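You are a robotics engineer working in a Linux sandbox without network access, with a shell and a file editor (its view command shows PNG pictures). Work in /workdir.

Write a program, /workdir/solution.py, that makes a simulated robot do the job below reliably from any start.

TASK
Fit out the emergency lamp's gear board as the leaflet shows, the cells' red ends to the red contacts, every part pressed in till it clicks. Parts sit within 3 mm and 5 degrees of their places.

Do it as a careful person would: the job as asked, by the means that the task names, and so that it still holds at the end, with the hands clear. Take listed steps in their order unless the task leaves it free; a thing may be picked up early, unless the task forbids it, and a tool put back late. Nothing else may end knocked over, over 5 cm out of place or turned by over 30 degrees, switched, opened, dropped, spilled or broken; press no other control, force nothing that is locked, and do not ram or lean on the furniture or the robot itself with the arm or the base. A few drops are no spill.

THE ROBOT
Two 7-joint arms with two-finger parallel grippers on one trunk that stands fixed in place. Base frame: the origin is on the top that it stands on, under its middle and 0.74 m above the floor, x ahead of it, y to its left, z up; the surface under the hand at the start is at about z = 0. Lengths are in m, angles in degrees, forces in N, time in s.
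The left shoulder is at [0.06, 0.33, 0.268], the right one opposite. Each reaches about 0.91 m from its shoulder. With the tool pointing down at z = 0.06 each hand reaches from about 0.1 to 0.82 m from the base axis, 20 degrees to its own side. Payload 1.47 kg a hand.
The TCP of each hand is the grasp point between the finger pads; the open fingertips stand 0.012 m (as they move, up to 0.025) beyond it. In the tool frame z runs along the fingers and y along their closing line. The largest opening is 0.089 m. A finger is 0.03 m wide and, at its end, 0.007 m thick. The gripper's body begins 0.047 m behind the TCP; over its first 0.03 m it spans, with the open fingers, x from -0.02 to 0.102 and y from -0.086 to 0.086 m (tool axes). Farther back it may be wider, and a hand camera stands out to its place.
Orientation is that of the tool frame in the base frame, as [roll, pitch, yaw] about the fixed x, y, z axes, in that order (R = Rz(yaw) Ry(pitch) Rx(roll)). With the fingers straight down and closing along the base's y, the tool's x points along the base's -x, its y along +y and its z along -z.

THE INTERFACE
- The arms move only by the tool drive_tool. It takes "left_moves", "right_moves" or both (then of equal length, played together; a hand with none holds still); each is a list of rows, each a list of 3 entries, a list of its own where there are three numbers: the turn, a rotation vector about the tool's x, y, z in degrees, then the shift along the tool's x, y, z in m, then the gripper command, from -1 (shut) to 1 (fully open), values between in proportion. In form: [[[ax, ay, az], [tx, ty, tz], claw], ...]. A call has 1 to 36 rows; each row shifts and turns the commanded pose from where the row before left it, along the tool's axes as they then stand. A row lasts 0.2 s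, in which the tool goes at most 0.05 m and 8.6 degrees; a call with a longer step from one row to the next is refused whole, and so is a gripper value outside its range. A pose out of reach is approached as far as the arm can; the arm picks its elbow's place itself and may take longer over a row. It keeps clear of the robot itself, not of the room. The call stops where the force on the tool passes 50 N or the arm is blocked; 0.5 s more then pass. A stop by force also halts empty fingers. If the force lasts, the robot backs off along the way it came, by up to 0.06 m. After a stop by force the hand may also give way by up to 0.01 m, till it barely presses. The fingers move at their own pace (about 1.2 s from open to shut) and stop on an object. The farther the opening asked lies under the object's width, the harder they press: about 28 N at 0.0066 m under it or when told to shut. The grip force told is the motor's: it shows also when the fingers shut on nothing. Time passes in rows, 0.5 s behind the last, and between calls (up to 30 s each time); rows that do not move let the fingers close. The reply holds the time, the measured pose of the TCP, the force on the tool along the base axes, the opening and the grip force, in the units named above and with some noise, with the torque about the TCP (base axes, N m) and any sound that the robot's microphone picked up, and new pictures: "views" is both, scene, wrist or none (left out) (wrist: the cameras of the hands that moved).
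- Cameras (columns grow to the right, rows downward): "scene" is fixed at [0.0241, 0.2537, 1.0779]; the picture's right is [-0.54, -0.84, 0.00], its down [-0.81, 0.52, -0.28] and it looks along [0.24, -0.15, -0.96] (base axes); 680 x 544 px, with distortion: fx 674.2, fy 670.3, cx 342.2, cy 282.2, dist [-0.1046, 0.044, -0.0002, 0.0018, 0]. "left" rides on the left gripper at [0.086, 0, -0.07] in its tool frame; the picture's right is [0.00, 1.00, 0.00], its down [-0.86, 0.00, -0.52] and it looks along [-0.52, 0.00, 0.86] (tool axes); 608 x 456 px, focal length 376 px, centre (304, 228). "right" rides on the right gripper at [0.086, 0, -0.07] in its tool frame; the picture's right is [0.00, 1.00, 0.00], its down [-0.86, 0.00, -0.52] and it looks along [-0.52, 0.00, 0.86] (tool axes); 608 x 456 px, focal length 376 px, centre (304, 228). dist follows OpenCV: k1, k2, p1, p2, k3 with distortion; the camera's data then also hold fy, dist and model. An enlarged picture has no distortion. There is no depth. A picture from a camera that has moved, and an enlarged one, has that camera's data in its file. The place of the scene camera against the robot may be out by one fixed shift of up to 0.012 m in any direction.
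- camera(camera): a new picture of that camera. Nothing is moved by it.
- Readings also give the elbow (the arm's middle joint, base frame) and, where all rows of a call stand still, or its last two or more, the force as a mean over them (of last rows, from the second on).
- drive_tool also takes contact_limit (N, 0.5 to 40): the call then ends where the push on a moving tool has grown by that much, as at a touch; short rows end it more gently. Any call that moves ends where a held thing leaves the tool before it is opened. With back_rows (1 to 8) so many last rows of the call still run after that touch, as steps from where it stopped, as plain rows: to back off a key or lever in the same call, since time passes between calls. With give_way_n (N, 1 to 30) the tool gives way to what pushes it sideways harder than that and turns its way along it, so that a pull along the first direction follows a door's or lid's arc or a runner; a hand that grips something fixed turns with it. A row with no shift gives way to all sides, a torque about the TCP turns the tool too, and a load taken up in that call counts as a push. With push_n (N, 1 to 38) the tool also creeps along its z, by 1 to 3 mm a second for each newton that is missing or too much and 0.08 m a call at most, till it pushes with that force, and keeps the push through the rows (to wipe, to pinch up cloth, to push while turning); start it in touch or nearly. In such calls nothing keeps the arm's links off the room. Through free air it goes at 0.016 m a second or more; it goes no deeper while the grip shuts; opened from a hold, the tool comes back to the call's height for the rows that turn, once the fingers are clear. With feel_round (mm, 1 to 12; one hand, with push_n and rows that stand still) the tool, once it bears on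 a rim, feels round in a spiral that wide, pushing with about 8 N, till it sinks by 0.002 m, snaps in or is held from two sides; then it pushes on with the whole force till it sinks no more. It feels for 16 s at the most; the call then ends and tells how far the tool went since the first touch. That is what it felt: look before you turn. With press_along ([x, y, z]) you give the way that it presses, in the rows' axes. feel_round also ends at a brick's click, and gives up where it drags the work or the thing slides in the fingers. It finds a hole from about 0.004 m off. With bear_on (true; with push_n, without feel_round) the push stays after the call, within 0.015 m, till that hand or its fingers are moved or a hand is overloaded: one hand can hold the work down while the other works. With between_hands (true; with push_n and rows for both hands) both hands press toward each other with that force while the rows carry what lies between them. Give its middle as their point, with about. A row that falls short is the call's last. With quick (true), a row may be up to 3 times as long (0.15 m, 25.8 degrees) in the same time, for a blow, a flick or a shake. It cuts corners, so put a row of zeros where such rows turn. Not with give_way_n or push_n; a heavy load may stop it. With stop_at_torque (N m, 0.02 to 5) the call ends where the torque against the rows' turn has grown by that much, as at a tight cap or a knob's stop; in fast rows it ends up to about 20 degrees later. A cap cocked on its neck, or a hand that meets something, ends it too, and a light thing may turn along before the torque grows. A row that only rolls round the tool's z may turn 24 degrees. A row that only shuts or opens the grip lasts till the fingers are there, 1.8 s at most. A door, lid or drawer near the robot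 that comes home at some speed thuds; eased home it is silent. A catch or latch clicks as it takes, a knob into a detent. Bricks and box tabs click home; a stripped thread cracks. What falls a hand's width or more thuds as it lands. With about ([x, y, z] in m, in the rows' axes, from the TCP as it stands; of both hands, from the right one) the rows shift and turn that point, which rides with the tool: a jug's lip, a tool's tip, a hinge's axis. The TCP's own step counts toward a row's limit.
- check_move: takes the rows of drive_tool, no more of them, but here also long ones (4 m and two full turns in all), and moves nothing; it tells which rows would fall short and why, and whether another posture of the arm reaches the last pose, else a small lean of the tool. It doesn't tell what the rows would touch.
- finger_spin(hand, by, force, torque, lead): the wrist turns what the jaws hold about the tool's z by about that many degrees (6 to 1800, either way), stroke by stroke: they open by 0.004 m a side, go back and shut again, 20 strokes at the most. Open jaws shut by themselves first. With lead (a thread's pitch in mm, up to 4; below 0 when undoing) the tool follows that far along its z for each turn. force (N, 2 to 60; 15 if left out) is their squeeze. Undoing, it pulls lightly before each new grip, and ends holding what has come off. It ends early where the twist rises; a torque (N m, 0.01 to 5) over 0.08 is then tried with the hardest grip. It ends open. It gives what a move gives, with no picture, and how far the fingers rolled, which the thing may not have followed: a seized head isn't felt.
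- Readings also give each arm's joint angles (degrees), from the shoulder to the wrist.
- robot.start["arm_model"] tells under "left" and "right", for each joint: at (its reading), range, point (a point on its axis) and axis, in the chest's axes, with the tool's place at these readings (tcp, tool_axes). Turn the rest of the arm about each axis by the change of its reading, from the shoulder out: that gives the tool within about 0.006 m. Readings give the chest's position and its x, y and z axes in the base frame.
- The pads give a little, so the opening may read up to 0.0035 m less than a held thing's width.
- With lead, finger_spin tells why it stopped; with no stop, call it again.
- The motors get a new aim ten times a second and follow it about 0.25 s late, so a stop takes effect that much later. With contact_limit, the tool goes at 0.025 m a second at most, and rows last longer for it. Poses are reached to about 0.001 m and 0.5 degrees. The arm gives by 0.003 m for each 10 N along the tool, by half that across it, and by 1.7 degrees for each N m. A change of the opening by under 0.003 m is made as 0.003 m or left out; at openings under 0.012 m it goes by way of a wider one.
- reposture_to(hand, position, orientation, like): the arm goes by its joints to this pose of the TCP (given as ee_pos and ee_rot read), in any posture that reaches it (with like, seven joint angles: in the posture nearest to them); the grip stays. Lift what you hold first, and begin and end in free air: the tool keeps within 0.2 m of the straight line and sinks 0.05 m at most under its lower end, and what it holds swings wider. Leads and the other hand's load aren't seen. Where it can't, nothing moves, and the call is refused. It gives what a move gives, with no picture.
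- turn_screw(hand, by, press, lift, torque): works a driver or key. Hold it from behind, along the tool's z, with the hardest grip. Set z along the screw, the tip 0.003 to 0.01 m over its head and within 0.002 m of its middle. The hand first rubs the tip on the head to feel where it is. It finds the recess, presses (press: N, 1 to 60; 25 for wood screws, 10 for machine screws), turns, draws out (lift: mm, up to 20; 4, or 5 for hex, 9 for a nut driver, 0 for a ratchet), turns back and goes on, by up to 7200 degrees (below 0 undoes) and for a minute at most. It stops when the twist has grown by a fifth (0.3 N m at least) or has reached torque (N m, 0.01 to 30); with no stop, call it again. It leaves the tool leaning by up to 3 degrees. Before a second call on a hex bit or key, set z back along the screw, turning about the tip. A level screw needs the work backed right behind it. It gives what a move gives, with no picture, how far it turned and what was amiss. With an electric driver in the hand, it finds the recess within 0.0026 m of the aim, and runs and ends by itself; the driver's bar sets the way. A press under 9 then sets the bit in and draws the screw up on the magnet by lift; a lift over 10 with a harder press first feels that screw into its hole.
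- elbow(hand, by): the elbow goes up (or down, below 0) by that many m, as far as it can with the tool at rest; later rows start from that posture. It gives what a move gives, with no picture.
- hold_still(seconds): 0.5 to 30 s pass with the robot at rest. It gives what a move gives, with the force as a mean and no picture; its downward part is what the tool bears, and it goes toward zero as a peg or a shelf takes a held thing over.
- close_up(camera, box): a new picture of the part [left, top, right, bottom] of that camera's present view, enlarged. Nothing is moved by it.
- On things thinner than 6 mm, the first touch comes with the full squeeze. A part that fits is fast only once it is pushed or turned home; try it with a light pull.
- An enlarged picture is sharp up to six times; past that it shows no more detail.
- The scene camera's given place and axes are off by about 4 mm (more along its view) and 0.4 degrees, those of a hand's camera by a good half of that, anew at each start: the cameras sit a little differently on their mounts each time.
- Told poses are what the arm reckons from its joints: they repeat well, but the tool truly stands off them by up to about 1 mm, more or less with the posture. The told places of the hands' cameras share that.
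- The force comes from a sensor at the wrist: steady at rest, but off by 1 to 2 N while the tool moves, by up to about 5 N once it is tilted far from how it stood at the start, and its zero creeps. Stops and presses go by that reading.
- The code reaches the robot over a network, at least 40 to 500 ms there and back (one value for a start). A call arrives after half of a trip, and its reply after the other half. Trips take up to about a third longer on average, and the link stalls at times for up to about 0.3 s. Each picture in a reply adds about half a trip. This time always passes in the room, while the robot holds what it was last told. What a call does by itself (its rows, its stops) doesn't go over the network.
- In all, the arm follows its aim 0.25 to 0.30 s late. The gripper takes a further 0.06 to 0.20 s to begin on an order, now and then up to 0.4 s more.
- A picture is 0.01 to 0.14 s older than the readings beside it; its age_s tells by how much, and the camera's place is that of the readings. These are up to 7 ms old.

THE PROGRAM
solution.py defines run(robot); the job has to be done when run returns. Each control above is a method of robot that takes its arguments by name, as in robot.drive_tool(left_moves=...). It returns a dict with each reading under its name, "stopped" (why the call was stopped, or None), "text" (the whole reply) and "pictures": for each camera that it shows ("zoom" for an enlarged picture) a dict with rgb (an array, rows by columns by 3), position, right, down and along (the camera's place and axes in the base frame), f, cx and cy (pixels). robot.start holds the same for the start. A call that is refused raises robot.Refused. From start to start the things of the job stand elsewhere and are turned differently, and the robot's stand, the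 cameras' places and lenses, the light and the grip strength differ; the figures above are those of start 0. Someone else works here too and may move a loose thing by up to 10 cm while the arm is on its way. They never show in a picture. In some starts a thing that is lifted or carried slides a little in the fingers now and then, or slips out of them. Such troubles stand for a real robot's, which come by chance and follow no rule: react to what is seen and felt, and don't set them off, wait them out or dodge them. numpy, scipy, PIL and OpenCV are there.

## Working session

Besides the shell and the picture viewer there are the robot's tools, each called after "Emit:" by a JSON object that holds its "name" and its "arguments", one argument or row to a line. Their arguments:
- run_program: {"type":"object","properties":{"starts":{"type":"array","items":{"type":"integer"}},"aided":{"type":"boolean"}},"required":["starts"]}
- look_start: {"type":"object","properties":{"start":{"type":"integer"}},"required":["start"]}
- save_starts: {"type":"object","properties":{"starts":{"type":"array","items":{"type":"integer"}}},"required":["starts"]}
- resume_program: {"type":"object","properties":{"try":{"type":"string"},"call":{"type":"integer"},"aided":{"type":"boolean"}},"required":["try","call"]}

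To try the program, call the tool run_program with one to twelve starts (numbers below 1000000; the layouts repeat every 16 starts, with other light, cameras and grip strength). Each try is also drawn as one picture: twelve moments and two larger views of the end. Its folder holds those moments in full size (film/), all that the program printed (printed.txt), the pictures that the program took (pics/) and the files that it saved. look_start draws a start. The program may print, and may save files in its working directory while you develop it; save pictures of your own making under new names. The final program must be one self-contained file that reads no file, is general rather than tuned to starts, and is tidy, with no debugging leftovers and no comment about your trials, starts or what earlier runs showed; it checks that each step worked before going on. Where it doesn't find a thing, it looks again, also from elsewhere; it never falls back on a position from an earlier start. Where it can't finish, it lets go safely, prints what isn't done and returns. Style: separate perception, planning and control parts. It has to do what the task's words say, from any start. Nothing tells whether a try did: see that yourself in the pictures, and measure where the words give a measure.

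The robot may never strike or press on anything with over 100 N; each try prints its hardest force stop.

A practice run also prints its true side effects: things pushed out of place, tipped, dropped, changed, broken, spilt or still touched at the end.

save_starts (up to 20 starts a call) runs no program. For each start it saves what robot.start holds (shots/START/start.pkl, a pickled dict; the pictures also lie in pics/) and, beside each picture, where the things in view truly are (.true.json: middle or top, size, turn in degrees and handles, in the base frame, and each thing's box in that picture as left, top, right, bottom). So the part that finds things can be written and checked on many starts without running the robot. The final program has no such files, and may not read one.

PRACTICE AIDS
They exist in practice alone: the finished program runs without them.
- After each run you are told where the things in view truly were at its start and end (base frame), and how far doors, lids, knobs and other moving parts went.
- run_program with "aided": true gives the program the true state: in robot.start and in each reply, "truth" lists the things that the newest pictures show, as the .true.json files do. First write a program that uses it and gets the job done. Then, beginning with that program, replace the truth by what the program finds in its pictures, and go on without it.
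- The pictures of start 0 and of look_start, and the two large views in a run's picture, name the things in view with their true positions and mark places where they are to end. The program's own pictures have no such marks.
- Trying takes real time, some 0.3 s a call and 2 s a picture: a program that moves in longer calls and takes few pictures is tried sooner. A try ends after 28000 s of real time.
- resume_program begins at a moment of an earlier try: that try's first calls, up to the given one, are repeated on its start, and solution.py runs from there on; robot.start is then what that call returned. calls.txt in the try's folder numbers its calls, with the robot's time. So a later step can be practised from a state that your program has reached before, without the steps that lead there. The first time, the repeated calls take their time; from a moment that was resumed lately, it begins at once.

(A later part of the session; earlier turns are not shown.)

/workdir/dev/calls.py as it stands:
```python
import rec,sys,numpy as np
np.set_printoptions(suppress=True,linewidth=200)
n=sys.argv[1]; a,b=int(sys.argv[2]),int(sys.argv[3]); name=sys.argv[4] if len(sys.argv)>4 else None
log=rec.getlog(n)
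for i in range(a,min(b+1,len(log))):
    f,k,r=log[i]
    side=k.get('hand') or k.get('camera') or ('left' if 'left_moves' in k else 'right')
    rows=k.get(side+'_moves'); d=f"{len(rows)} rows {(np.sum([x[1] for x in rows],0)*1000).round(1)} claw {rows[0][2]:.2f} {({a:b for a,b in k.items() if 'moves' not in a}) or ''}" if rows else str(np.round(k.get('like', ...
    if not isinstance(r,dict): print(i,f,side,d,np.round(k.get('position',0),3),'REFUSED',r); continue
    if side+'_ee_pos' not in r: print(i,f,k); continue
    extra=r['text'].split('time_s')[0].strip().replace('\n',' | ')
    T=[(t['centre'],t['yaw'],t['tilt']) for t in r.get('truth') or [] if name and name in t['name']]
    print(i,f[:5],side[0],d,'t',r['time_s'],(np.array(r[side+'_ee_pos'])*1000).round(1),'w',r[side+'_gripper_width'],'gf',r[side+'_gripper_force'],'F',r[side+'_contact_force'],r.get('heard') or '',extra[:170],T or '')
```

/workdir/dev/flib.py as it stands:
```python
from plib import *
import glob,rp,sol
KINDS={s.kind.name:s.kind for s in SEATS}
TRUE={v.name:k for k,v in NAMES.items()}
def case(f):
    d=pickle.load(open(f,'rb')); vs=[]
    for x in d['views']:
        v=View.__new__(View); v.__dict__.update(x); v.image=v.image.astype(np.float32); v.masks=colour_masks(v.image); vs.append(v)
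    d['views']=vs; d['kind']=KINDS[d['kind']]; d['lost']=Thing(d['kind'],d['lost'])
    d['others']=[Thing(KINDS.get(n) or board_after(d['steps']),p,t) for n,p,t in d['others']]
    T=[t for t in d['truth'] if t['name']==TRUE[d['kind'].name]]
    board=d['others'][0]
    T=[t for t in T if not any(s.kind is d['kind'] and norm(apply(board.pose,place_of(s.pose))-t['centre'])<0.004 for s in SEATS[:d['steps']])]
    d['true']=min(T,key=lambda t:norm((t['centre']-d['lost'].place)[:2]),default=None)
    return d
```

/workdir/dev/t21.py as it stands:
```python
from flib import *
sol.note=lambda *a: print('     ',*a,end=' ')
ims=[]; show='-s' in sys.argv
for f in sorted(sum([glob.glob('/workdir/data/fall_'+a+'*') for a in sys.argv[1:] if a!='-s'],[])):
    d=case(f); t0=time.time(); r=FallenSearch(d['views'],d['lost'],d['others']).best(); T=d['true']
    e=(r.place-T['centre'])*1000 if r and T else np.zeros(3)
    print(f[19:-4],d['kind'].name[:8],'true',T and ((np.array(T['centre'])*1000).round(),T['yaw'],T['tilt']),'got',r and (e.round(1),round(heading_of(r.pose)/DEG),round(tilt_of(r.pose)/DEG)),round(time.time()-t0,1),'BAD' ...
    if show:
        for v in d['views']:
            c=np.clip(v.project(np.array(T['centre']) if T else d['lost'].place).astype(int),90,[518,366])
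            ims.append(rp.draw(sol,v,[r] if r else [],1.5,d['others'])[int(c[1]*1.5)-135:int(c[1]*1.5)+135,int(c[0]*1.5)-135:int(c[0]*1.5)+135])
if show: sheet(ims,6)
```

Emit:
{"name": "run_program", "arguments": {
  "starts": [43,59,68,76,33,50,39,40,41,46],
  "aided": true
}}

```text
start 43: the program ran to its end; ended at 1231 s after 698 calls; force stops 0; side effects: none; picture: runs/033_start43/film.png
truly, at the start (base frame, m): gear board middle [0.172, -0.081, 0.022], turned 94.0 degrees; charger module middle [0.365, -0.431, 0.019], turned -76.0 degrees; plug-in relay middle [0.337, -0.32, 0.019], turned -75.0 degrees; plug-in relay middle [0.304, -0.473, 0.019], turned -77.0 degrees; mains fuse middle [0.272, -0.343, 0.016], turned -73.0 degrees; battery fuse middle [0.225, -0.429, 0.016], turned -79.0 degrees; narrow terminal block middle [0.239, -0.492, 0.015], turned -72.0 degrees; medium terminal block middle [0.287, -0.409, 0.015], turned -80.0 degrees; battery cell middle [0.227, 0.436, 0.009], turned -1.0 degrees; battery cell middle [0.36, 0.408, 0.009], turned -84.0 degrees; battery cell middle [0.309, -0.005, 0.009], turned -27.0 degrees; cell clamp bar middle [0.433, 0.287, 0.005], turned -102.0 degrees; test button cap middle [0.139, 0.406, 0.007], turned -170.0 degrees; leaflet middle [0.548, -0.009, 0.133], turned -86.0 degrees; cell rack middle [0.31, 0.165, 0.005], turned -90.0 degrees; reflector cup middle [0.337, -0.89, 0.021], turned -90.0 degrees
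truly, at the end (base frame, m): gear board middle [0.172, -0.08, 0.022], turned 94.0 degrees; charger module middle [0.128, -0.071, 0.026], turned 94.0 degrees; plug-in relay middle [0.121, 0.018, 0.026], turned -86.0 degrees; plug-in relay middle [0.124, -0.018, 0.026], turned 94.0 degrees; mains fuse middle [0.172, -0.08, 0.023], turned 94.0 degrees; battery fuse middle [0.168, -0.031, 0.023], turned 94.0 degrees; narrow terminal block middle [0.208, 0.019, 0.022], turned 94.0 degrees; medium terminal block middle [0.214, -0.075, 0.022], turned 94.0 degrees; wide terminal block middle [0.211, -0.026, 0.022], turned -86.0 degrees; battery cell middle [0.227, 0.436, 0.009], turned -1.0 degrees; battery cell middle [0.36, 0.408, 0.009], turned -84.0 degrees; battery cell middle [0.309, -0.005, 0.009], turned -27.0 degrees; cell clamp bar middle [0.433, 0.287, 0.005], turned -102.0 degrees; test button cap middle [0.165, 0.016, 0.024], turned -138.0 degrees
version v075202
calls 699 real 1422 cpu 128 home 9
button cap: it slipped out of the fingers. | medium terminal block: it slipped out of the fingers. | narrow terminal block: it slipped out of the fingers. | relay: it is not between the fingers. | relay: it slipped out of the fingers. | relay: it slipped out of the fingers. | mains fuse: it slipped out of the fingers. | battery fuse: it slipped out of the fingers. | charger module: it slipped out of the fingers.

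start 59: the program ran to its end; ended at 1901 s after 997 calls; force stops 0; side effects: none; picture: runs/033_start59/film.png
truly, at the start (base frame, m): gear board middle [0.172, -0.081, 0.022], turned 94.0 degrees; charger module middle [0.365, -0.431, 0.019], turned -76.0 degrees; plug-in relay middle [0.337, -0.32, 0.019], turned -75.0 degrees; plug-in relay middle [0.304, -0.473, 0.019], turned -77.0 degrees; mains fuse middle [0.272, -0.343, 0.016], turned -73.0 degrees; battery fuse middle [0.225, -0.429, 0.016], turned -79.0 degrees; narrow terminal block middle [0.239, -0.492, 0.015], turned -72.0 degrees; medium terminal block middle [0.287, -0.409, 0.015], turned -80.0 degrees; wide terminal block middle [0.205, -0.36, 0.015], turned -71.0 degrees; battery cell middle [0.227, 0.436, 0.009], turned -1.0 degrees; battery cell middle [0.36, 0.408, 0.009], turned -84.0 degrees; battery cell middle [0.309, -0.005, 0.009], turned -27.0 degrees; cell clamp bar middle [0.433, 0.287, 0.005], turned -102.0 degrees; leaflet middle [0.548, -0.009, 0.133], turned -86.0 degrees; cell rack middle [0.31, 0.165, 0.005], turned -90.0 degrees; reflector cup middle [0.337, -0.89, 0.021], turned -90.0 degrees
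truly, at the end (base frame, m): gear board middle [0.172, -0.081, 0.022], turned 94.0 degrees; charger module middle [0.365, -0.431, 0.019], turned -76.0 degrees; plug-in relay middle [0.337, -0.32, 0.019], turned -75.0 degrees; plug-in relay middle [0.304, -0.473, 0.019], turned -77.0 degrees; mains fuse middle [0.272, -0.343, 0.016], turned -73.0 degrees; battery fuse middle [0.225, -0.429, 0.016], turned -79.0 degrees; narrow terminal block middle [0.239, -0.492, 0.015], turned -72.0 degrees; medium terminal block middle [0.287, -0.409, 0.015], turned -80.0 degrees; wide terminal block middle [0.205, -0.36, 0.015], turned -71.0 degrees; battery cell middle [0.227, 0.436, 0.009], turned -1.0 degrees; battery cell middle [0.36, 0.408, 0.009], turned -84.0 degrees; battery cell middle [0.373, -0.075, 0.009], turned 79.0 degrees; cell clamp bar middle [0.433, 0.287, 0.005], turned -102.0 degrees; test button cap middle [0.301, 0.05, 0.007], turned -125.0 degrees
version v075202
calls 998 real 2465 cpu 167 home 0
button cap: it slipped out of the fingers. | button cap: it slipped out of the fingers. | button cap: it doesn't go into its seat. | button cap: it doesn't go into its seat. | button cap: it doesn't go into its seat. | button cap: it doesn't go into its seat. | button cap: it doesn't go into its seat. | button cap: it doesn't go into its seat. | button cap: it doesn't go into its seat. | button cap: it doesn't go into its seat. | button cap: it doesn't go into its seat. | button cap: it doesn't go into its seat. | button cap: it slipped out of the fingers. | button cap: it doesn't go into its seat. | button cap: it doesn't go into its seat. | button cap: it doesn't go into its seat. | button

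start 68: the program ran to its end; ended at 1346 s after 682 calls; force stops 0; side effects: none; picture: runs/033_start68/film.png
truly, at the start (base frame, m): gear board middle [0.341, 0.061, 0.022], turned -89.0 degrees; charger module middle [0.335, -0.298, 0.019], turned -102.0 degrees; plug-in relay middle [0.359, -0.186, 0.019], turned -101.0 degrees; plug-in relay middle [0.261, -0.308, 0.019], turned -104.0 degrees; mains fuse middle [0.291, -0.178, 0.016], turned -100.0 degrees; battery fuse middle [0.21, -0.234, 0.016], turned -105.0 degrees; narrow terminal block middle [0.194, -0.296, 0.015], turned -98.0 degrees; medium terminal block middle [0.275, -0.244, 0.015], turned -107.0 degrees; wide terminal block middle [0.223, -0.163, 0.015], turned -97.0 degrees; battery cell middle [0.158, 0.038, 0.009], turned 90.0 degrees; battery cell middle [0.463, 0.267, 0.009], turned 9.0 degrees; battery cell middle [0.461, 0.426, 0.009], turned 19.0 degrees; cell clamp bar middle [0.271, 0.375, 0.005], turned -61.0 degrees; test button cap middle [0.146, 0.313, 0.007], turned 6.0 degrees; cell rack middle [0.31, 0.265, 0.005], turned -90.0 degrees; leaflet middle [0.594, -0.073, 0.133], turned -90.0 degrees
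truly, at the end (base frame, m): gear board middle [0.341, 0.063, 0.022], turned -89.0 degrees; charger module middle [0.384, 0.052, 0.026], turned 91.0 degrees; plug-in relay middle [0.385, -0.002, 0.026], turned -88.0 degrees; plug-in relay middle [0.386, -0.038, 0.026], turned -89.0 degrees; mains fuse middle [0.341, 0.063, 0.023], turned -89.0 degrees; battery fuse middle [0.342, 0.013, 0.023], turned -88.0 degrees; narrow terminal block middle [0.3, -0.035, 0.022], turned -89.0 degrees; medium terminal block middle [0.298, 0.06, 0.022], turned 91.0 degrees; wide terminal block middle [0.299, 0.011, 0.022], turned 91.0 degrees; battery cell middle [0.158, 0.038, 0.009], turned 90.0 degrees; battery cell middle [0.463, 0.267, 0.009], turned 9.0 degrees; battery cell middle [0.461, 0.426, 0.009], turned 19.0 degrees; cell clamp bar middle [0.271, 0.375, 0.005], turned -61.0 degrees; test button cap middle [0.343, -0.034, 0.024], turned -6.0 degrees
version v075202
calls 683 real 1573 cpu 168 home 9
button cap: it is not between the fingers. | button cap: it slipped out of the fingers. | medium terminal block: it slipped out of the fingers. | wide terminal block: it slipped out of the fingers. | wide terminal block: it can't be made out. | wide terminal block: it can't be made out. | relay: it slipped out of the fingers. | relay: it slipped out of the fingers. | battery fuse: it slipped out of the fingers. | charger module: it slipped out of the fingers.

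start 76: the program ran to its end; ended at 1963 s after 1100 calls; force stops 0; side effects: gear relay0 is still touched; picture: runs/033_start76/film.png
truly, at the start (base frame, m): gear board middle [0.204, -0.056, 0.022], turned 64.0 degrees; charger module middle [0.373, -0.394, 0.019], turned -83.0 degrees; plug-in relay middle [0.36, -0.28, 0.019], turned -83.0 degrees; plug-in relay middle [0.307, -0.427, 0.019], turned -85.0 degrees; mains fuse middle [0.293, -0.294, 0.016], turned -81.0 degrees; battery fuse middle [0.234, -0.373, 0.016], turned -87.0 degrees; narrow terminal block middle [0.239, -0.437, 0.015], turned -80.0 degrees; medium terminal block middle [0.299, -0.361, 0.015], turned -88.0 degrees; wide terminal block middle [0.224, -0.302, 0.015], turned -78.0 degrees; battery cell middle [0.41, -0.001, 0.009], turned -177.0 degrees; battery cell middle [0.388, -0.105, 0.009], turned -175.0 degrees; battery cell middle [0.359, 0.027, 0.009], turned -23.0 degrees; cell clamp bar middle [0.358, 0.364, 0.005], turned -9.0 degrees; test button cap middle [0.118, 0.259, 0.007], turned 3.0 degrees; leaflet middle [0.579, -0.128, 0.133], turned -92.0 degrees; component tray middle [0.299, -0.357, 0.006], turned -83.0 degrees
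truly, at the end (base frame, m): gear board middle [0.203, -0.057, 0.022], turned 64.0 degrees; charger module middle [0.373, -0.394, 0.019], turned -83.0 degrees; plug-in relay middle [0.193, 0.022, 0.082], turned 64.0 degrees; plug-in relay middle [0.307, -0.427, 0.019], turned -85.0 degrees; mains fuse middle [0.293, -0.294, 0.016], turned -81.0 degrees; battery fuse middle [0.234, -0.373, 0.016], turned -87.0 degrees; narrow terminal block middle [0.284, 0.012, 0.022], turned 65.0 degrees; medium terminal block middle [0.243, -0.073, 0.022], turned 65.0 degrees; wide terminal block middle [0.264, -0.029, 0.022], turned -116.0 degrees; battery cell middle [0.41, -0.001, 0.009], turned -177.0 degrees; battery cell middle [0.388, -0.105, 0.009], turned -175.0 degrees; battery cell middle [0.359, 0.027, 0.009], turned -23.0 degrees; test button cap middle [0.245, 0.031, 0.025], turned -33.0 degrees; cell rack middle [0.323, 0.149, 0.005], turned -92.0 degrees; component tray middle [0.299, -0.357, 0.006], turned -83.0 degrees; leaflet middle [0.579, -0.128, 0.133], turned -92.0 degrees
version v075202
calls 1101 real 2635 cpu 335 home 4
button cap: no grasp reaches it. | button cap: the right arm fell short. | button cap: the right arm fell short. | button cap: the right arm fell short. | button cap: it slipped out of the fingers. | button cap: it doesn't go into its seat. | button cap: it doesn't go into its seat. | button cap: it doesn't go into its seat. | button cap: it doesn't go into its seat. | button cap: it doesn't go into its seat. | button cap: it doesn't go into its seat. | button cap: it doesn't go into its seat. | button cap: it is not in its seat. | medium terminal block: it slipped out of the fingers. | medium terminal block: no grasp reaches it. | medium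 terminal block: no grasp reaches it. | medium termina

start 33: the program ran to its end; ended at 1226 s after 530 calls; force stops 0; side effects: none; picture: runs/033_start33/film.png
truly, at the start (base frame, m): gear board middle [0.16, 0.103, 0.022], turned 86.0 degrees; charger module middle [0.368, -0.274, 0.019], turned -93.0 degrees; plug-in relay middle [0.374, -0.159, 0.019], turned -93.0 degrees; plug-in relay middle [0.296, -0.295, 0.019], turned -95.0 degrees; mains fuse middle [0.306, -0.161, 0.016], turned -91.0 degrees; battery fuse middle [0.234, -0.229, 0.016], turned -97.0 degrees; narrow terminal block middle [0.228, -0.293, 0.015], turned -89.0 degrees; medium terminal block middle [0.3, -0.229, 0.015], turned -98.0 degrees; wide terminal block middle [0.236, -0.157, 0.015], turned -88.0 degrees; battery cell middle [0.417, 0.407, 0.009], turned -126.0 degrees; battery cell middle [0.383, 0.263, 0.009], turned -4.0 degrees; battery cell middle [0.38, 0.048, 0.009], turned 84.0 degrees; cell clamp bar middle [0.335, 0.442, 0.005], turned -151.0 degrees; test button cap middle [0.202, 0.416, 0.007], turned -56.0 degrees; leaflet middle [0.549, 0.085, 0.133], turned -90.0 degrees; cell rack middle [0.26, 0.315, 0.005], turned -90.0 degrees
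truly, at the end (base frame, m): gear board middle [0.16, 0.103, 0.022], turned 86.0 degrees; charger module middle [0.368, -0.274, 0.019], turned -93.0 degrees; plug-in relay middle [0.374, -0.159, 0.019], turned -93.0 degrees; plug-in relay middle [0.296, -0.295, 0.019], turned -95.0 degrees; mains fuse middle [0.306, -0.161, 0.016], turned -91.0 degrees; battery fuse middle [0.234, -0.229, 0.016], turned -97.0 degrees; narrow terminal block middle [0.228, -0.293, 0.015], turned -89.0 degrees; medium terminal block middle [0.203, 0.102, 0.022], turned -94.0 degrees; wide terminal block middle [0.183, 0.085, 0.022], turned -88.0 degrees; battery cell middle [0.417, 0.407, 0.009], turned -126.0 degrees; battery cell middle [0.383, 0.263, 0.009], turned -4.0 degrees; battery cell middle [0.38, 0.048, 0.009], turned 84.0 degrees; cell clamp bar middle [0.335, 0.442, 0.005], turned -151.0 degrees; test button cap middle [0.167, 0.2, 0.024], turned -154.0 degrees
version v075202
calls 531 real 1477 cpu 340 home 2
button cap: it slipped out of the fingers. | button cap: it is not between the fingers. | medium terminal block: it slipped out of the fingers. | medium terminal block: it is nowhere to be seen. | medium terminal block: no grasp reaches it. | medium terminal block: no grasp reaches it. | medium terminal block: it is nowhere to be seen. | wide terminal block: it slipped out of the fingers. | wide terminal block: no grasp reaches it. | wide terminal block: no grasp reaches it. | wide terminal block: no grasp reaches it. | wide terminal block: no grasp reaches it. | wide terminal block: no grasp reaches it. | wide terminal block: no grasp reaches it. | wide terminal block: no grasp reaches it.

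start 50: the program ran to its end; ended at 1706 s after 947 calls; force stops 0; side effects: none; picture: runs/033_start50/film.png
truly, at the start (base frame, m): gear board middle [0.214, 0.065, 0.022], turned 135.0 degrees; charger module middle [0.355, -0.316, 0.019], turned -82.0 degrees; plug-in relay middle [0.339, -0.203, 0.019], turned -81.0 degrees; plug-in relay middle [0.289, -0.351, 0.019], turned -83.0 degrees; mains fuse middle [0.272, -0.218, 0.016], turned -79.0 degrees; battery fuse middle [0.215, -0.299, 0.016], turned -85.0 degrees; narrow terminal block middle [0.222, -0.363, 0.015], turned -78.0 degrees; medium terminal block middle [0.28, -0.286, 0.015], turned -86.0 degrees; wide terminal block middle [0.203, -0.228, 0.015], turned -77.0 degrees; battery cell middle [0.434, 0.069, 0.009], turned -62.0 degrees; battery cell middle [0.483, 0.322, 0.009], turned 75.0 degrees; battery cell middle [0.458, 0.202, 0.009], turned 133.0 degrees; cell clamp bar middle [0.24, 0.525, 0.005], turned 53.0 degrees; test button cap middle [0.307, 0.411, 0.007], turned 15.0 degrees; cell rack middle [0.322, 0.312, 0.005], turned -93.0 degrees; component tray middle [0.279, -0.282, 0.006], turned -82.0 degrees
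truly, at the end (base frame, m): gear board middle [0.234, 0.116, 0.022], turned 134.0 degrees; charger module middle [0.195, 0.094, 0.026], turned 135.0 degrees; plug-in relay middle [0.132, 0.159, 0.026], turned -46.0 degrees; plug-in relay middle [0.158, 0.133, 0.026], turned -45.0 degrees; mains fuse middle [0.234, 0.116, 0.023], turned -46.0 degrees; battery fuse middle [0.199, 0.152, 0.023], turned 134.0 degrees; narrow terminal block middle [0.197, 0.215, 0.022], turned 134.0 degrees; medium terminal block middle [0.264, 0.147, 0.022], turned 134.0 degrees; wide terminal block middle [0.23, 0.182, 0.022], turned -46.0 degrees; battery cell middle [0.434, 0.069, 0.009], turned -62.0 degrees; battery cell middle [0.483, 0.322, 0.009], turned 75.0 degrees; battery cell middle [0.458, 0.202, 0.009], turned 133.0 degrees; cell clamp bar middle [0.24, 0.525, 0.005], turned 53.0 degrees; test button cap middle [0.167, 0.185, 0.024], turned 159.0 degrees
version v075202
calls 948 real 2039 cpu 177 home 9
button cap: it can't be brought there as it is held. | button cap: it slipped out of the fingers. | medium terminal block: it slipped out of the fingers. | medium terminal block: it is not between the fingers. | wide terminal block: it slipped out of the fingers. | wide terminal block: the fingers closed to 0.0 mm, not to 16.0 mm. | narrow terminal block: it slipped out of the fingers. | relay: it slipped out of the fingers. | relay: the fingers closed to 0.0 mm, not to 17.0 mm. | relay: it can't be brought there as it is held. | mains fuse: it slipped out of the fingers. | battery fuse: it slipped out of the fingers. | charger module: it slipped out of the fingers.

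start 39: the program ran to its end; ended at 1472 s after 863 calls; force stops 0; side effects: none; picture: runs/033_start39/film.png
truly, at the start (base frame, m): gear board middle [0.337, -0.028, 0.022], turned -10.0 degrees; charger module middle [0.357, -0.405, 0.019], turned -106.0 degrees; plug-in relay middle [0.389, -0.294, 0.019], turned -105.0 degrees; plug-in relay middle [0.283, -0.409, 0.019], turned -108.0 degrees; mains fuse middle [0.322, -0.281, 0.016], turned -104.0 degrees; battery fuse middle [0.237, -0.331, 0.016], turned -109.0 degrees; narrow terminal block middle [0.217, -0.392, 0.015], turned -102.0 degrees; medium terminal block middle [0.301, -0.346, 0.015], turned -111.0 degrees; wide terminal block middle [0.255, -0.262, 0.015], turned -101.0 degrees; battery cell middle [0.097, 0.13, 0.009], turned -141.0 degrees; battery cell middle [0.319, 0.329, 0.009], turned 3.0 degrees; battery cell middle [0.16, 0.224, 0.009], turned 45.0 degrees; cell clamp bar middle [0.342, 0.432, 0.005], turned 119.0 degrees; test button cap middle [0.171, 0.021, 0.007], turned 148.0 degrees; component tray middle [0.302, -0.342, 0.006], turned -106.0 degrees; leaflet middle [0.599, -0.081, 0.133], turned -88.0 degrees
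truly, at the end (base frame, m): gear board middle [0.337, -0.026, 0.022], turned -9.0 degrees; charger module middle [0.355, 0.015, 0.026], turned 171.0 degrees; plug-in relay middle [0.444, 0.0, 0.026], turned 171.0 degrees; plug-in relay middle [0.409, 0.006, 0.026], turned -10.0 degrees; mains fuse middle [0.337, -0.026, 0.023], turned 171.0 degrees; battery fuse middle [0.386, -0.034, 0.023], turned 171.0 degrees; narrow terminal block middle [0.425, -0.084, 0.022], turned -9.0 degrees; medium terminal block middle [0.332, -0.069, 0.022], turned 171.0 degrees; wide terminal block middle [0.38, -0.077, 0.022], turned -9.0 degrees; battery cell middle [0.097, 0.13, 0.009], turned -141.0 degrees; battery cell middle [0.319, 0.329, 0.009], turned 3.0 degrees; battery cell middle [0.16, 0.224, 0.009], turned 45.0 degrees; cell clamp bar middle [0.342, 0.432, 0.005], turned 119.0 degrees; test button cap middle [0.432, -0.042, 0.024], turned -6.0 degrees
version v075202
calls 864 real 1736 cpu 149 home 9
button cap: it slipped out of the fingers. | medium terminal block: it slipped out of the fingers. | narrow terminal block: it slipped out of the fingers. | relay: it slipped out of the fingers. | relay: it slipped out of the fingers. | relay: the fingers didn't get down to it. | relay: the fingers didn't get down to it. | mains fuse: it slipped out of the fingers. | battery fuse: it slipped out of the fingers. | charger module: it slipped out of the fingers.

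start 40: the program ran to its end; ended at 2435 s after 1006 calls; force stops 0; side effects: none; picture: runs/033_start40/film.png
truly, at the start (base frame, m): gear board middle [0.277, 0.041, 0.022], turned -106.0 degrees; charger module middle [0.367, -0.281, 0.019], turned -83.0 degrees; plug-in relay middle [0.353, -0.167, 0.019], turned -82.0 degrees; plug-in relay middle [0.301, -0.315, 0.019], turned -84.0 degrees; mains fuse middle [0.286, -0.181, 0.016], turned -80.0 degrees; battery fuse middle [0.228, -0.262, 0.016], turned -86.0 degrees; narrow terminal block middle [0.234, -0.325, 0.015], turned -79.0 degrees; medium terminal block middle [0.293, -0.249, 0.015], turned -87.0 degrees; wide terminal block middle [0.216, -0.19, 0.015], turned -78.0 degrees; battery cell middle [0.189, 0.295, 0.009], turned -132.0 degrees; battery cell middle [0.239, 0.508, 0.009], turned -26.0 degrees; battery cell middle [0.09, 0.112, 0.009], turned -99.0 degrees; cell clamp bar middle [0.474, 0.388, 0.005], turned -90.0 degrees; test button cap middle [0.422, 0.144, 0.007], turned 15.0 degrees; leaflet middle [0.556, 0.023, 0.133], turned -88.0 degrees; cell rack middle [0.327, 0.255, 0.005], turned -91.0 degrees
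truly, at the end (base frame, m): gear board middle [0.277, 0.041, 0.022], turned -106.0 degrees; charger module middle [0.367, -0.281, 0.019], turned -83.0 degrees; plug-in relay middle [0.3, -0.034, 0.026], turned -106.0 degrees; plug-in relay middle [0.273, -0.043, 0.021], turned 74.0 degrees; mains fuse middle [0.286, -0.181, 0.016], turned -80.0 degrees; battery fuse middle [0.225, -0.278, 0.016], turned -117.0 degrees; narrow terminal block middle [0.209, -0.041, 0.022], turned 74.0 degrees; medium terminal block middle [0.235, 0.051, 0.022], turned -107.0 degrees; wide terminal block middle [0.221, 0.004, 0.022], turned -106.0 degrees; battery cell middle [0.189, 0.295, 0.009], turned -132.0 degrees; battery cell middle [0.239, 0.508, 0.009], turned -26.0 degrees; battery cell middle [0.09, 0.112, 0.009], turned -99.0 degrees; cell clamp bar middle [0.474, 0.388, 0.005], turned -90.0 degrees; test button cap middle [0.25, -0.052, 0.024], turned -7.0 degrees
version v075202
calls 1007 real 3050 cpu 599 home 5
button cap: it slipped out of the fingers. | medium terminal block: it slipped out of the fingers. | wide terminal block: it slipped out of the fingers. | narrow terminal block: it slipped out of the fingers. | narrow terminal block: it is not between the fingers. | narrow terminal block: no grasp reaches it. | narrow terminal block: it is nowhere to be seen. | relay: it slipped out of the fingers. | relay: it slipped out of the fingers. | relay: no grasp reaches it. | relay: no grasp reaches it. | relay: no grasp reaches it. | relay: it is not between the fingers. | relay: no grasp reaches it. | relay: no grasp reaches it. | relay: no grasp reaches it. | relay: no grasp reaches it. | relay:

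start 41: the program ran to its end; ended at 1898 s after 1028 calls; force stops 0; side effects: none; picture: runs/033_start41/film.png
truly, at the start (base frame, m): gear board middle [0.209, 0.081, 0.022], turned -172.0 degrees; charger module middle [0.334, -0.342, 0.019], turned -124.0 degrees; plug-in relay middle [0.397, -0.246, 0.019], turned -123.0 degrees; plug-in relay middle [0.262, -0.324, 0.019], turned -125.0 degrees; mains fuse middle [0.337, -0.214, 0.016], turned -121.0 degrees; battery fuse middle [0.241, -0.236, 0.016], turned -127.0 degrees; narrow terminal block middle [0.204, -0.288, 0.015], turned -120.0 degrees; medium terminal block middle [0.298, -0.269, 0.015], turned -128.0 degrees; wide terminal block middle [0.279, -0.175, 0.015], turned -119.0 degrees; battery cell middle [0.433, 0.004, 0.009], turned -145.0 degrees; battery cell middle [0.482, 0.238, 0.009], turned -66.0 degrees; battery cell middle [0.181, 0.405, 0.009], turned 19.0 degrees; cell clamp bar middle [0.418, 0.12, 0.005], turned -51.0 degrees; test button cap middle [0.276, 0.416, 0.007], turned -75.0 degrees; leaflet middle [0.598, -0.072, 0.133], turned -88.0 degrees; cell rack middle [0.31, 0.265, 0.005], turned -90.0 degrees
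truly, at the end (base frame, m): gear board middle [0.208, 0.081, 0.022], turned -172.0 degrees; charger module middle [0.334, -0.342, 0.019], turned -124.0 degrees; plug-in relay middle [0.397, -0.246, 0.019], turned -123.0 degrees; plug-in relay middle [0.262, -0.324, 0.019], turned -125.0 degrees; mains fuse middle [0.337, -0.214, 0.016], turned -121.0 degrees; battery fuse middle [0.241, -0.236, 0.016], turned -127.0 degrees; narrow terminal block middle [0.168, -0.369, 0.008], turned -121.0 degrees; medium terminal block middle [0.2, 0.123, 0.022], turned 8.0 degrees; wide terminal block middle [0.152, 0.116, 0.022], turned 8.0 degrees; battery cell middle [0.433, 0.004, 0.009], turned -145.0 degrees; battery cell middle [0.482, 0.238, 0.009], turned -66.0 degrees; battery cell middle [0.181, 0.405, 0.009], turned 19.0 degrees; cell clamp bar middle [0.418, 0.12, 0.005], turned -51.0 degrees; test button cap middle [0.112, 0.067, 0.024], turned 87.0 degrees
version v075202
calls 1029 real 2277 cpu 300 home 3
button cap: it slipped out of the fingers. | medium terminal block: the right arm refused a move. | medium terminal block: it slipped out of the fingers. | narrow terminal block: it slipped out of the fingers. | narrow terminal block: it is not between the fingers. | narrow terminal block: no grasp reaches it. | narrow terminal block: it is nowhere to be seen. | narrow terminal block: it is nowhere to be seen. | narrow terminal block: no grasp reaches it. | narrow terminal block: it is nowhere to be seen. | narrow terminal block: no grasp reaches it. | narrow terminal block: it is nowhere to be seen. | narrow terminal block: it is nowhere to be seen. | Not done: narrow terminal block, relay,

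start 46: the program ran to its end; ended at 1245 s after 656 calls; force stops 0; side effects: none; picture: runs/033_start46/film.png
truly, at the start (base frame, m): gear board middle [0.38, 0.031, 0.022], turned -96.0 degrees; charger module middle [0.394, -0.312, 0.019], turned -92.0 degrees; plug-in relay middle [0.399, -0.197, 0.019], turned -91.0 degrees; plug-in relay middle [0.323, -0.334, 0.019], turned -94.0 degrees; mains fuse middle [0.33, -0.2, 0.016], turned -90.0 degrees; battery fuse middle [0.26, -0.27, 0.016], turned -95.0 degrees; narrow terminal block middle [0.255, -0.333, 0.015], turned -88.0 degrees; medium terminal block middle [0.326, -0.268, 0.015], turned -97.0 degrees; wide terminal block middle [0.261, -0.198, 0.015], turned -87.0 degrees; battery cell middle [0.47, 0.228, 0.009], turned -12.0 degrees; battery cell middle [0.076, 0.187, 0.009], turned -67.0 degrees; battery cell middle [0.176, 0.024, 0.009], turned -2.0 degrees; cell clamp bar middle [0.471, 0.34, 0.005], turned -93.0 degrees; test button cap middle [0.306, 0.433, 0.007], turned 9.0 degrees; cell rack middle [0.31, 0.265, 0.005], turned -90.0 degrees; leaflet middle [0.608, -0.036, 0.133], turned -90.0 degrees
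truly, at the end (base frame, m): gear board middle [0.391, 0.042, 0.022], turned -94.0 degrees; charger module middle [0.433, 0.028, 0.026], turned -94.0 degrees; plug-in relay middle [0.43, -0.026, 0.026], turned -93.0 degrees; mains fuse middle [0.391, 0.042, 0.023], turned -94.0 degrees; battery fuse middle [0.388, -0.007, 0.023], turned 86.0 degrees; narrow terminal block middle [0.342, -0.052, 0.022], turned -94.0 degrees; medium terminal block middle [0.348, 0.043, 0.022], turned -94.0 degrees; wide terminal block middle [0.345, -0.006, 0.022], turned -94.0 degrees; battery cell middle [0.47, 0.228, 0.009], turned -12.0 degrees; battery cell middle [0.076, 0.187, 0.009], turned -67.0 degrees; battery cell middle [0.176, 0.024, 0.009], turned -2.0 degrees; cell clamp bar middle [0.471, 0.34, 0.005], turned -93.0 degrees
version v075202
calls 657 real 1337 cpu 106 home 9
button cap: it slipped out of the fingers. | narrow terminal block: it slipped out of the fingers. | relay: it slipped out of the fingers. | relay: it is not between the fingers. | relay: it slipped out of the fingers. | mains fuse: it slipped out of the fingers. | battery fuse: it slipped out of the fingers. | battery fuse: it is not between the fingers. | charger module: it slipped out of the fingers.
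```

```bash
cd /workdir; for f in runs/033_*/fall*; do s=$(echo $f | sed 's/.*start\([0-9]*\).*/\1/'); cp $f data/fall_33.${s}_$(basename $f | cut -c6-); done; du -sh data runs; df -h . | tail -1; grep -v "refit\|board \|wiggled\|rival" runs/033_start59/notes.txt | head -48 | cut -c1-170; cd dev; python calls.py 33.59 60 200 cap | awk '{print $1, $NF, $(NF-1), $(NF-2), $(NF-3), $(NF-4)}' | awk 'NR%6==0' | head -30
```

```text
1.1G	data
3.3G	runs
/dev/vda        252G  6.2G   75G   8% /
   5 search left []
   9 search left []
   12 search left []
   15 search left []
   22 search right []
   24 search right []
   29 search left [('butt', 1.0)]
   29 plan left [134. 406.   8.] [-44. -33.  19. 168.   2.  72. -19.] 8.6
   42 calibration 1.4 [ 0.2  0.9  1.4 -0.4 -0.  -0.  -0.1 -0.2  0.   0.2 -0.3  0. ]
   42 mount [ 0.4  2.3  3.6 -0.1 -0.  -0. ]
   47 pick left [138.7 406.4   7. ] -70 0 0.54 lean -30 cost 7.3 True
   57 stopped stopped (left hand): the held thing left the tool; the commanded pose is now the measured one 0.0
Setback with the button cap: it slipped out of the fingers.
   57 at
   69 fallen 0.8 1.0 0.47
   69 found button cap [195.  47.  80.] (array([135.5,  86.7,   8.4]), 2, np.float64(1.0))
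   69 plan right [136.  87.   8.] [ 84.   4.  -4. 136.  -2.  41.  -2.] 2.3
   82 calibration 0.8 [-0.8 -0.3 -0.3 -0.7  0.4  0.3  0.  -0.1 -0.  -0.2  0.  -0. ]
   82 mount [-2.1 -0.8 -0.8 -0.2  0.1  0.1]
   85 pick right [135.5  86.7   8.4] -96 2 0.5 lean 0 cost 2.3 True
   98 SAB dropped button cap [165.  16.  73.]
Setback with the button cap: it slipped out of the fingers.
   98 at
   108 fallen 0.99 1.0 0.86
   108 found button cap [165.  16.  73.] (array([135.8,  52. ,   7.1]), 89, np.float64(1.0))
   108 plan left [136.  52.   7.] [ 42. -13.  35. 151.   6.  55. -14.] 12.5
   114 pick left [135.8  52.    7.1] 5 89 1.0 lean -15 cost 12.5 False
   137 fallen 0.88 1.0 0.56
   137 found button cap [ 350. -125.   18.] (array([ 349.6, -118.5,    8.9]), 2, np.float64(1.0))
   137 plan left [ 350. -118.    9.] [ 72.  22. -17. 113.  12.  46. 139.] 0.7
   139 pick left [ 349.6 -118.5    8.9] 151 2 1.0 lean 0 cost 0.7 True
   153 touch [ 0.1  0.5 -9.2  0.1  0.1  0. ] [-0.1  0.   1.2]
   164 touch [-0.2  0.4 -9.4  0.2  0.   0. ] [-0.2  0.1  1.3]
   177 touch [ 0.  -0.3 -9.7  0.2  0.   0. ] [0.  0.1 1.1]
   184 touch [ 0.3  0.3 -9.   0.1  0.   0. ] [-0.1  0.   1.1]
Setback with the button cap: it doesn't go into its seat.
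   191 at
   206 fallen 0.9 1.0 0.59
   206 found button cap [300.  75.   9.] (array([300.3,  74.8,   9.1]), 3, np.float64(1.0))
   206 plan left [300.  75.   9.] [  88.  -13.  -44.  152.  -10.   38. -117.] 0.5
   208 pick left [300.3  74.8   9.1] 161 3 1.0 lean 0 cost 0.5 True
   222 touch [ -0.3   0.1 -10.    0.1   0.1   0. ] [0.2 0.  0.8]
   229 touch [ 0.3 -0.2 -9.4  0.1 -0.1  0. ] [0.  0.1 1. ]
   242 touch [ 0.4 -0.6 -9.7  0.1 -0.3  0. ] [-0.1  0.1  0.7]
   249 touch [ 0.4  0.  -9.5  0.1  0.1  0. ] [0.4 0.  0.9]
Setback with the button cap: it doesn't go into its seat.
   250 at
   256 plan left [299.  75.  10.] [  41.   -9.    6.  152.    2.   38. -108.] 0.2
65 180)] 22.0, 0.007], 0.087, [([0.136,
71 180)] 22.0, 0.007], 0.087, [([0.136,
77 180)] 22.0, 0.007], 0.087, [([0.136,
83 180)] 22.0, 0.007], 0.087, [([0.136,
89 367]} 383, 253, [231, 'box':
95 179)] 2.0, 0.073], 0.016, [([0.165,
101 90)] -175.0, 0.008], 0.053, [([0.136,
107 90)] -175.0, 0.008], 0.053, [([0.136,
113 90)] -175.0, 0.008], 0.053, [([0.136,
119 90)] -176.0, 0.008], 0.053, [([0.135,
125 180)] -149.0, 0.007], -0.118, [([0.35,
131 180)] -149.0, 0.007], -0.118, [([0.35,
137 180)] -149.0, 0.007], -0.118, [([0.35,
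143 363]} 380, 248, [227, 'box':
149 178)] 155.0, 0.073], 0.017, [([0.165,
155 178)] 155.0, 0.032], 0.017, [([0.165,
161 178)] 155.0, 0.037], 0.017, [([0.165,
167 178)] 155.0, 0.031], 0.018, [([0.167,
173 178)] 155.0, 0.073], 0.016, [([0.165,
179 178)] 155.0, 0.073], 0.018, [([0.166,
185 178)] 155.0, 0.031], 0.016, [([0.164,
191 178)] 155.0, 0.074], 0.02, [([0.165,
197 180)] -161.0, 0.007], 0.075, [([0.3,
```

```bash
cd /workdir/dev && (python t21.py 33.3 33.40 33.41 > /tmp/a.txt & python t21.py 33.43 33.46 33.5 33.6 33.7 > /tmp/b.txt; wait); cat /tmp/a.txt /tmp/b.txt | sed 's/array//g; s/  */ /g' | grep BAD | cut -c1-170; cat /tmp/a.txt /tmp/b.txt | wc -l
```

```text
 fallen 0.22 0.97 0.02 33.33_0138 medium t true (([203., 102., 23.]), -95.0, 0) got None 5.2 BAD
 fallen -0.08 0.19 -0.13 33.33_0241 medium t true (([203., 102., 23.]), -95.0, 0) got None 3.0 BAD
 fallen -0.03 0.68 -0.05 33.39_0424 relay true (([ 368., -462., 14.]), 135.0, 90) got None 2.6 BAD
 fallen 0.43 0.61 0.34 33.40_0214 narrow t true (([235., -36., 19.]), 52.0, 90) got (([76.8, 48. , -1. ]), -25, 93) 4.3 BAD
 fallen 0.6 0.12 0.5 33.40_0234 narrow t true (([235., -36., 19.]), 52.0, 90) got None 4.6 BAD
 fallen 0.79 0.95 0.76 33.40_0471 relay true (([300., -34., 26.]), -106.0, 0) got (([-27.6, -9.2, -4.7]), -152, 90) 5.6 BAD
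 fallen 0.75 1.0 0.62 33.40_0576 relay true (([273., -43., 21.]), 74.0, 90) got (([27.3, 8.4, 4.8]), -106, 0) 4.5 BAD
 fallen 0.07 0.88 -0.02 33.40_0981 relay true (([300., -34., 26.]), -106.0, 0) got None 3.0 BAD
 fallen 0.53 0.9 0.43 33.41_0288 narrow t true (([ 168., -369., 8.]), -121.0, 90) got (([-0.8, -1.5, 1.1]), 86, 77) 3.2 BAD
 fallen 0.67 0.2 0.53 33.41_0433 narrow t true (([ 168., -369., 8.]), -121.0, 90) got None 4.8 BAD
 fallen 0.8 0.61 0.67 33.41_0513 narrow t true (([ 168., -369., 8.]), -121.0, 90) got (([-20.6, 486. , 20.2]), -11, 114) 4.9 BAD
 fallen 0.52 0.25 0.44 33.41_0695 narrow t true (([ 168., -369., 8.]), -121.0, 90) got None 4.7 BAD
 fallen 0.57 0.3 0.45 33.41_0815 narrow t true (([ 168., -369., 8.]), -121.0, 90) got None 4.9 BAD
 fallen 0.55 1.0 0.54 33.43_0414 relay true (([122., 18., 27.]), -87.0, 0) got (([ 1.9, -35.4, -0.9]), 94, 0) 5.4 BAD
 fallen 0.96 0.99 0.94 33.46_0359 relay true (([415., -38., 26.]), -96.0, 0) got (([-49. , -71.2, -17.9]), 50, 90) 5.6 BAD
 fallen 0.64 1.0 0.49 33.46_0441 mains fu true (([401., 15., 23.]), -97.0, 0) got (([-0.4, 0.2, 6.3]), 84, 179) 4.6 BAD
 fallen 0.42 0.57 0.39 33.50_0158 medium t true (([229., 153., 19.]), -93.0, 90) got (([-1.7, -0.2, 7.4]), -168, 102) 6.6 BAD
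 fallen 0.23 0.73 0.05 33.50_0288 wide ter true (([186., 178., 21.]), 65.0, 71) got None 5.7 BAD
 fallen 0.02 1.0 0.01 33.50_0594 relay true (([399., 23., 15.]), -30.0, 0) got None 5.2 BAD
 fallen 0.65 0.81 0.33 33.50_0732 battery true (([200., 95., 22.]), -157.0, 83) got (([1. , 6.7, 7.3]), -180, 84) 4.6 BAD
 fallen 0.8 1.0 0.47 33.59_0069 button c true (([136., 87., 7.]), 22.0, 180) got (([-0.5, -0.3, 1.4]), -96, 2) 3.2 BAD
 fallen 0.88 1.0 0.58 33.59_0137 button c true (([ 350., -118., 7.]), -149.0, 180) got (([-0.4, -0.5, 1.9]), 141, 2) 3.1 BAD
 fallen 0.9 1.0 0.59 33.59_0206 button c true (([300., 75., 7.]), -161.0, 180) got (([ 0.3, -0.2, 2.1]), 161, 3) 2.9 BAD
 fallen 0.9 0.99 0.69 33.59_0357 button c true (([300., 75., 7.]), -128.0, 180) got (([-1. , -0.7, 2.7]), -130, 10) 2.4 BAD
 fallen 0.94 1.0 0.63 33.59_0436 button c true (([324., 0., 7.]), -179.0, 180) got (([-0.2, -0.3, 2. ]), -152, 2) 2.2 BAD
 fallen 0.89 1.0 0.62 33.59_0671 button c true (([299., -24., 7.]), -62.0, 180) got (([ 0.2, -0.5, 2. ]), 154, 2) 2.4 BAD
 fallen 0.9 1.0 0.6 33.59_0731 button c true (([300., 50., 7.]), -122.0, 180) got (([-0.4, -0.2, 2. ]), -175, 2) 2.0 BAD
 fallen 0.91 1.0 0.61 33.59_0929 button c true (([300., -24., 7.]), -46.0, 180) got (([-0.5, 0.4, 2.1]), -120, 1) 2.4 BAD
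 fallen 0.93 1.0 0.71 33.76_0095 button c true (([274., 98., 9.]), -100.0, 160) got (([ 0.6, -1. , 1.4]), -20, 19) 2.4 BAD
 fallen 0.91 1.0 0.71 33.76_0164 button c true (([ 377., -176., 7.]), -91.0, 180) got (([0.4, 0.1, 1.6]), 155, 3) 2.1 BAD
 fallen 0.9 1.0 0.59 33.76_0267 button c true (([400., -50., 7.]), -59.0, 180) got (([0.2, 0.1, 2.3]), 150, 3) 2.0 BAD
 fallen 0.93 1.0 0.65 33.76_0320 button c true (([350., -49., 7.]), -86.0, 180) got (([-0.3, -0.3, 2.1]), 173, 3) 2.5 BAD
 fallen 0.93 0.99 0.58 33.76_0374 button c true (([400., -50., 7.]), -68.0, 180) got (([0.1, 0. , 1.5]), 54, 1) 2.2 BAD
 fallen 0.91 1.0 0.6 33.76_0431 button c true (([350., -50., 7.]), -83.0, 180) got (([ 0. , -0.2, 2. ]), 67, 3) 2.7 BAD
 fallen 0.92 0.99 0.65 33.76_0489 button c true (([399., -49., 7.]), -57.0, 180) got (([-0.4, 0.2, 1.9]), 148, 6) 2.3 BAD
 fallen 0.5 0.29 0.32 33.76_0665 medium t true (([216., -66., 26.]), -168.0, 160) got None 4.4 BAD
104
```

```bash
cd /workdir/dev && python t21.py 33.59_0069 33.59_0137 33.76_0095 33.76_0164 33.43_00 33.68_00 33.39_00 33.40_00 -s 2>&1 | sed 's/array//g; s/  */ /g' | cut -c1-170
```

```text
 fallen 1.04 1.0 0.95 33.39_0035 button c true (([416., -35., 19.]), 12.0, 90) got (([ 0.3, -0.1, 0. ]), 24, 87) 2.3 
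 fallen 1.04 1.0 0.88 33.39_0060 button c true (([ 299., -149., 8.]), -29.0, 90) got (([ 0.5, -0.3, -0. ]), -31, 88) 2.2 
 fallen 0.75 1.0 0.64 33.40_0039 button c true (([250., -52., 25.]), -7.0, 0) got (([ 0.2, -0.9, 0.4]), -127, 1) 2.4 
 fallen 0.24 0.97 0.2 33.40_0094 medium t true (([235., 50., 23.]), -107.0, 0) got (([-0.5, 0.5, 0. ]), 73, 0) 5.1 
 fallen 0.88 1.0 0.77 33.43_0062 button c true (([183., 22., 18.]), 92.0, 180) got (([ 0.3, -0. , -0.3]), 47, 180) 2.7 
 fallen 0.97 1.0 0.91 33.43_0090 button c true (([376., 44., 8.]), 0.0, 86) got (([-0.3, 0.7, -0.2]), 178, 85) 2.1 
 fallen 0.8 1.0 0.47 33.59_0069 button c true (([136., 87., 7.]), 22.0, 180) got (([-0.5, -0.3, 1.4]), -96, 2) 2.4 BAD
 fallen 0.88 1.0 0.58 33.59_0137 button c true (([ 350., -118., 7.]), -149.0, 180) got (([-0.4, -0.5, 1.9]), 141, 2) 2.5 BAD
 fallen 0.72 1.0 0.64 33.68_0081 button c true (([343., -36., 25.]), -6.0, 0) got (([0.5, 0.8, 1.1]), -108, 0) 2.8 
 fallen 0.93 1.0 0.71 33.76_0095 button c true (([274., 98., 9.]), -100.0, 160) got (([ 0.6, -1. , 1.4]), -20, 19) 2.2 BAD
 fallen 0.91 1.0 0.71 33.76_0164 button c true (([ 377., -176., 7.]), -91.0, 180) got (([0.4, 0.1, 1.6]), 155, 3) 2.0 BAD
```

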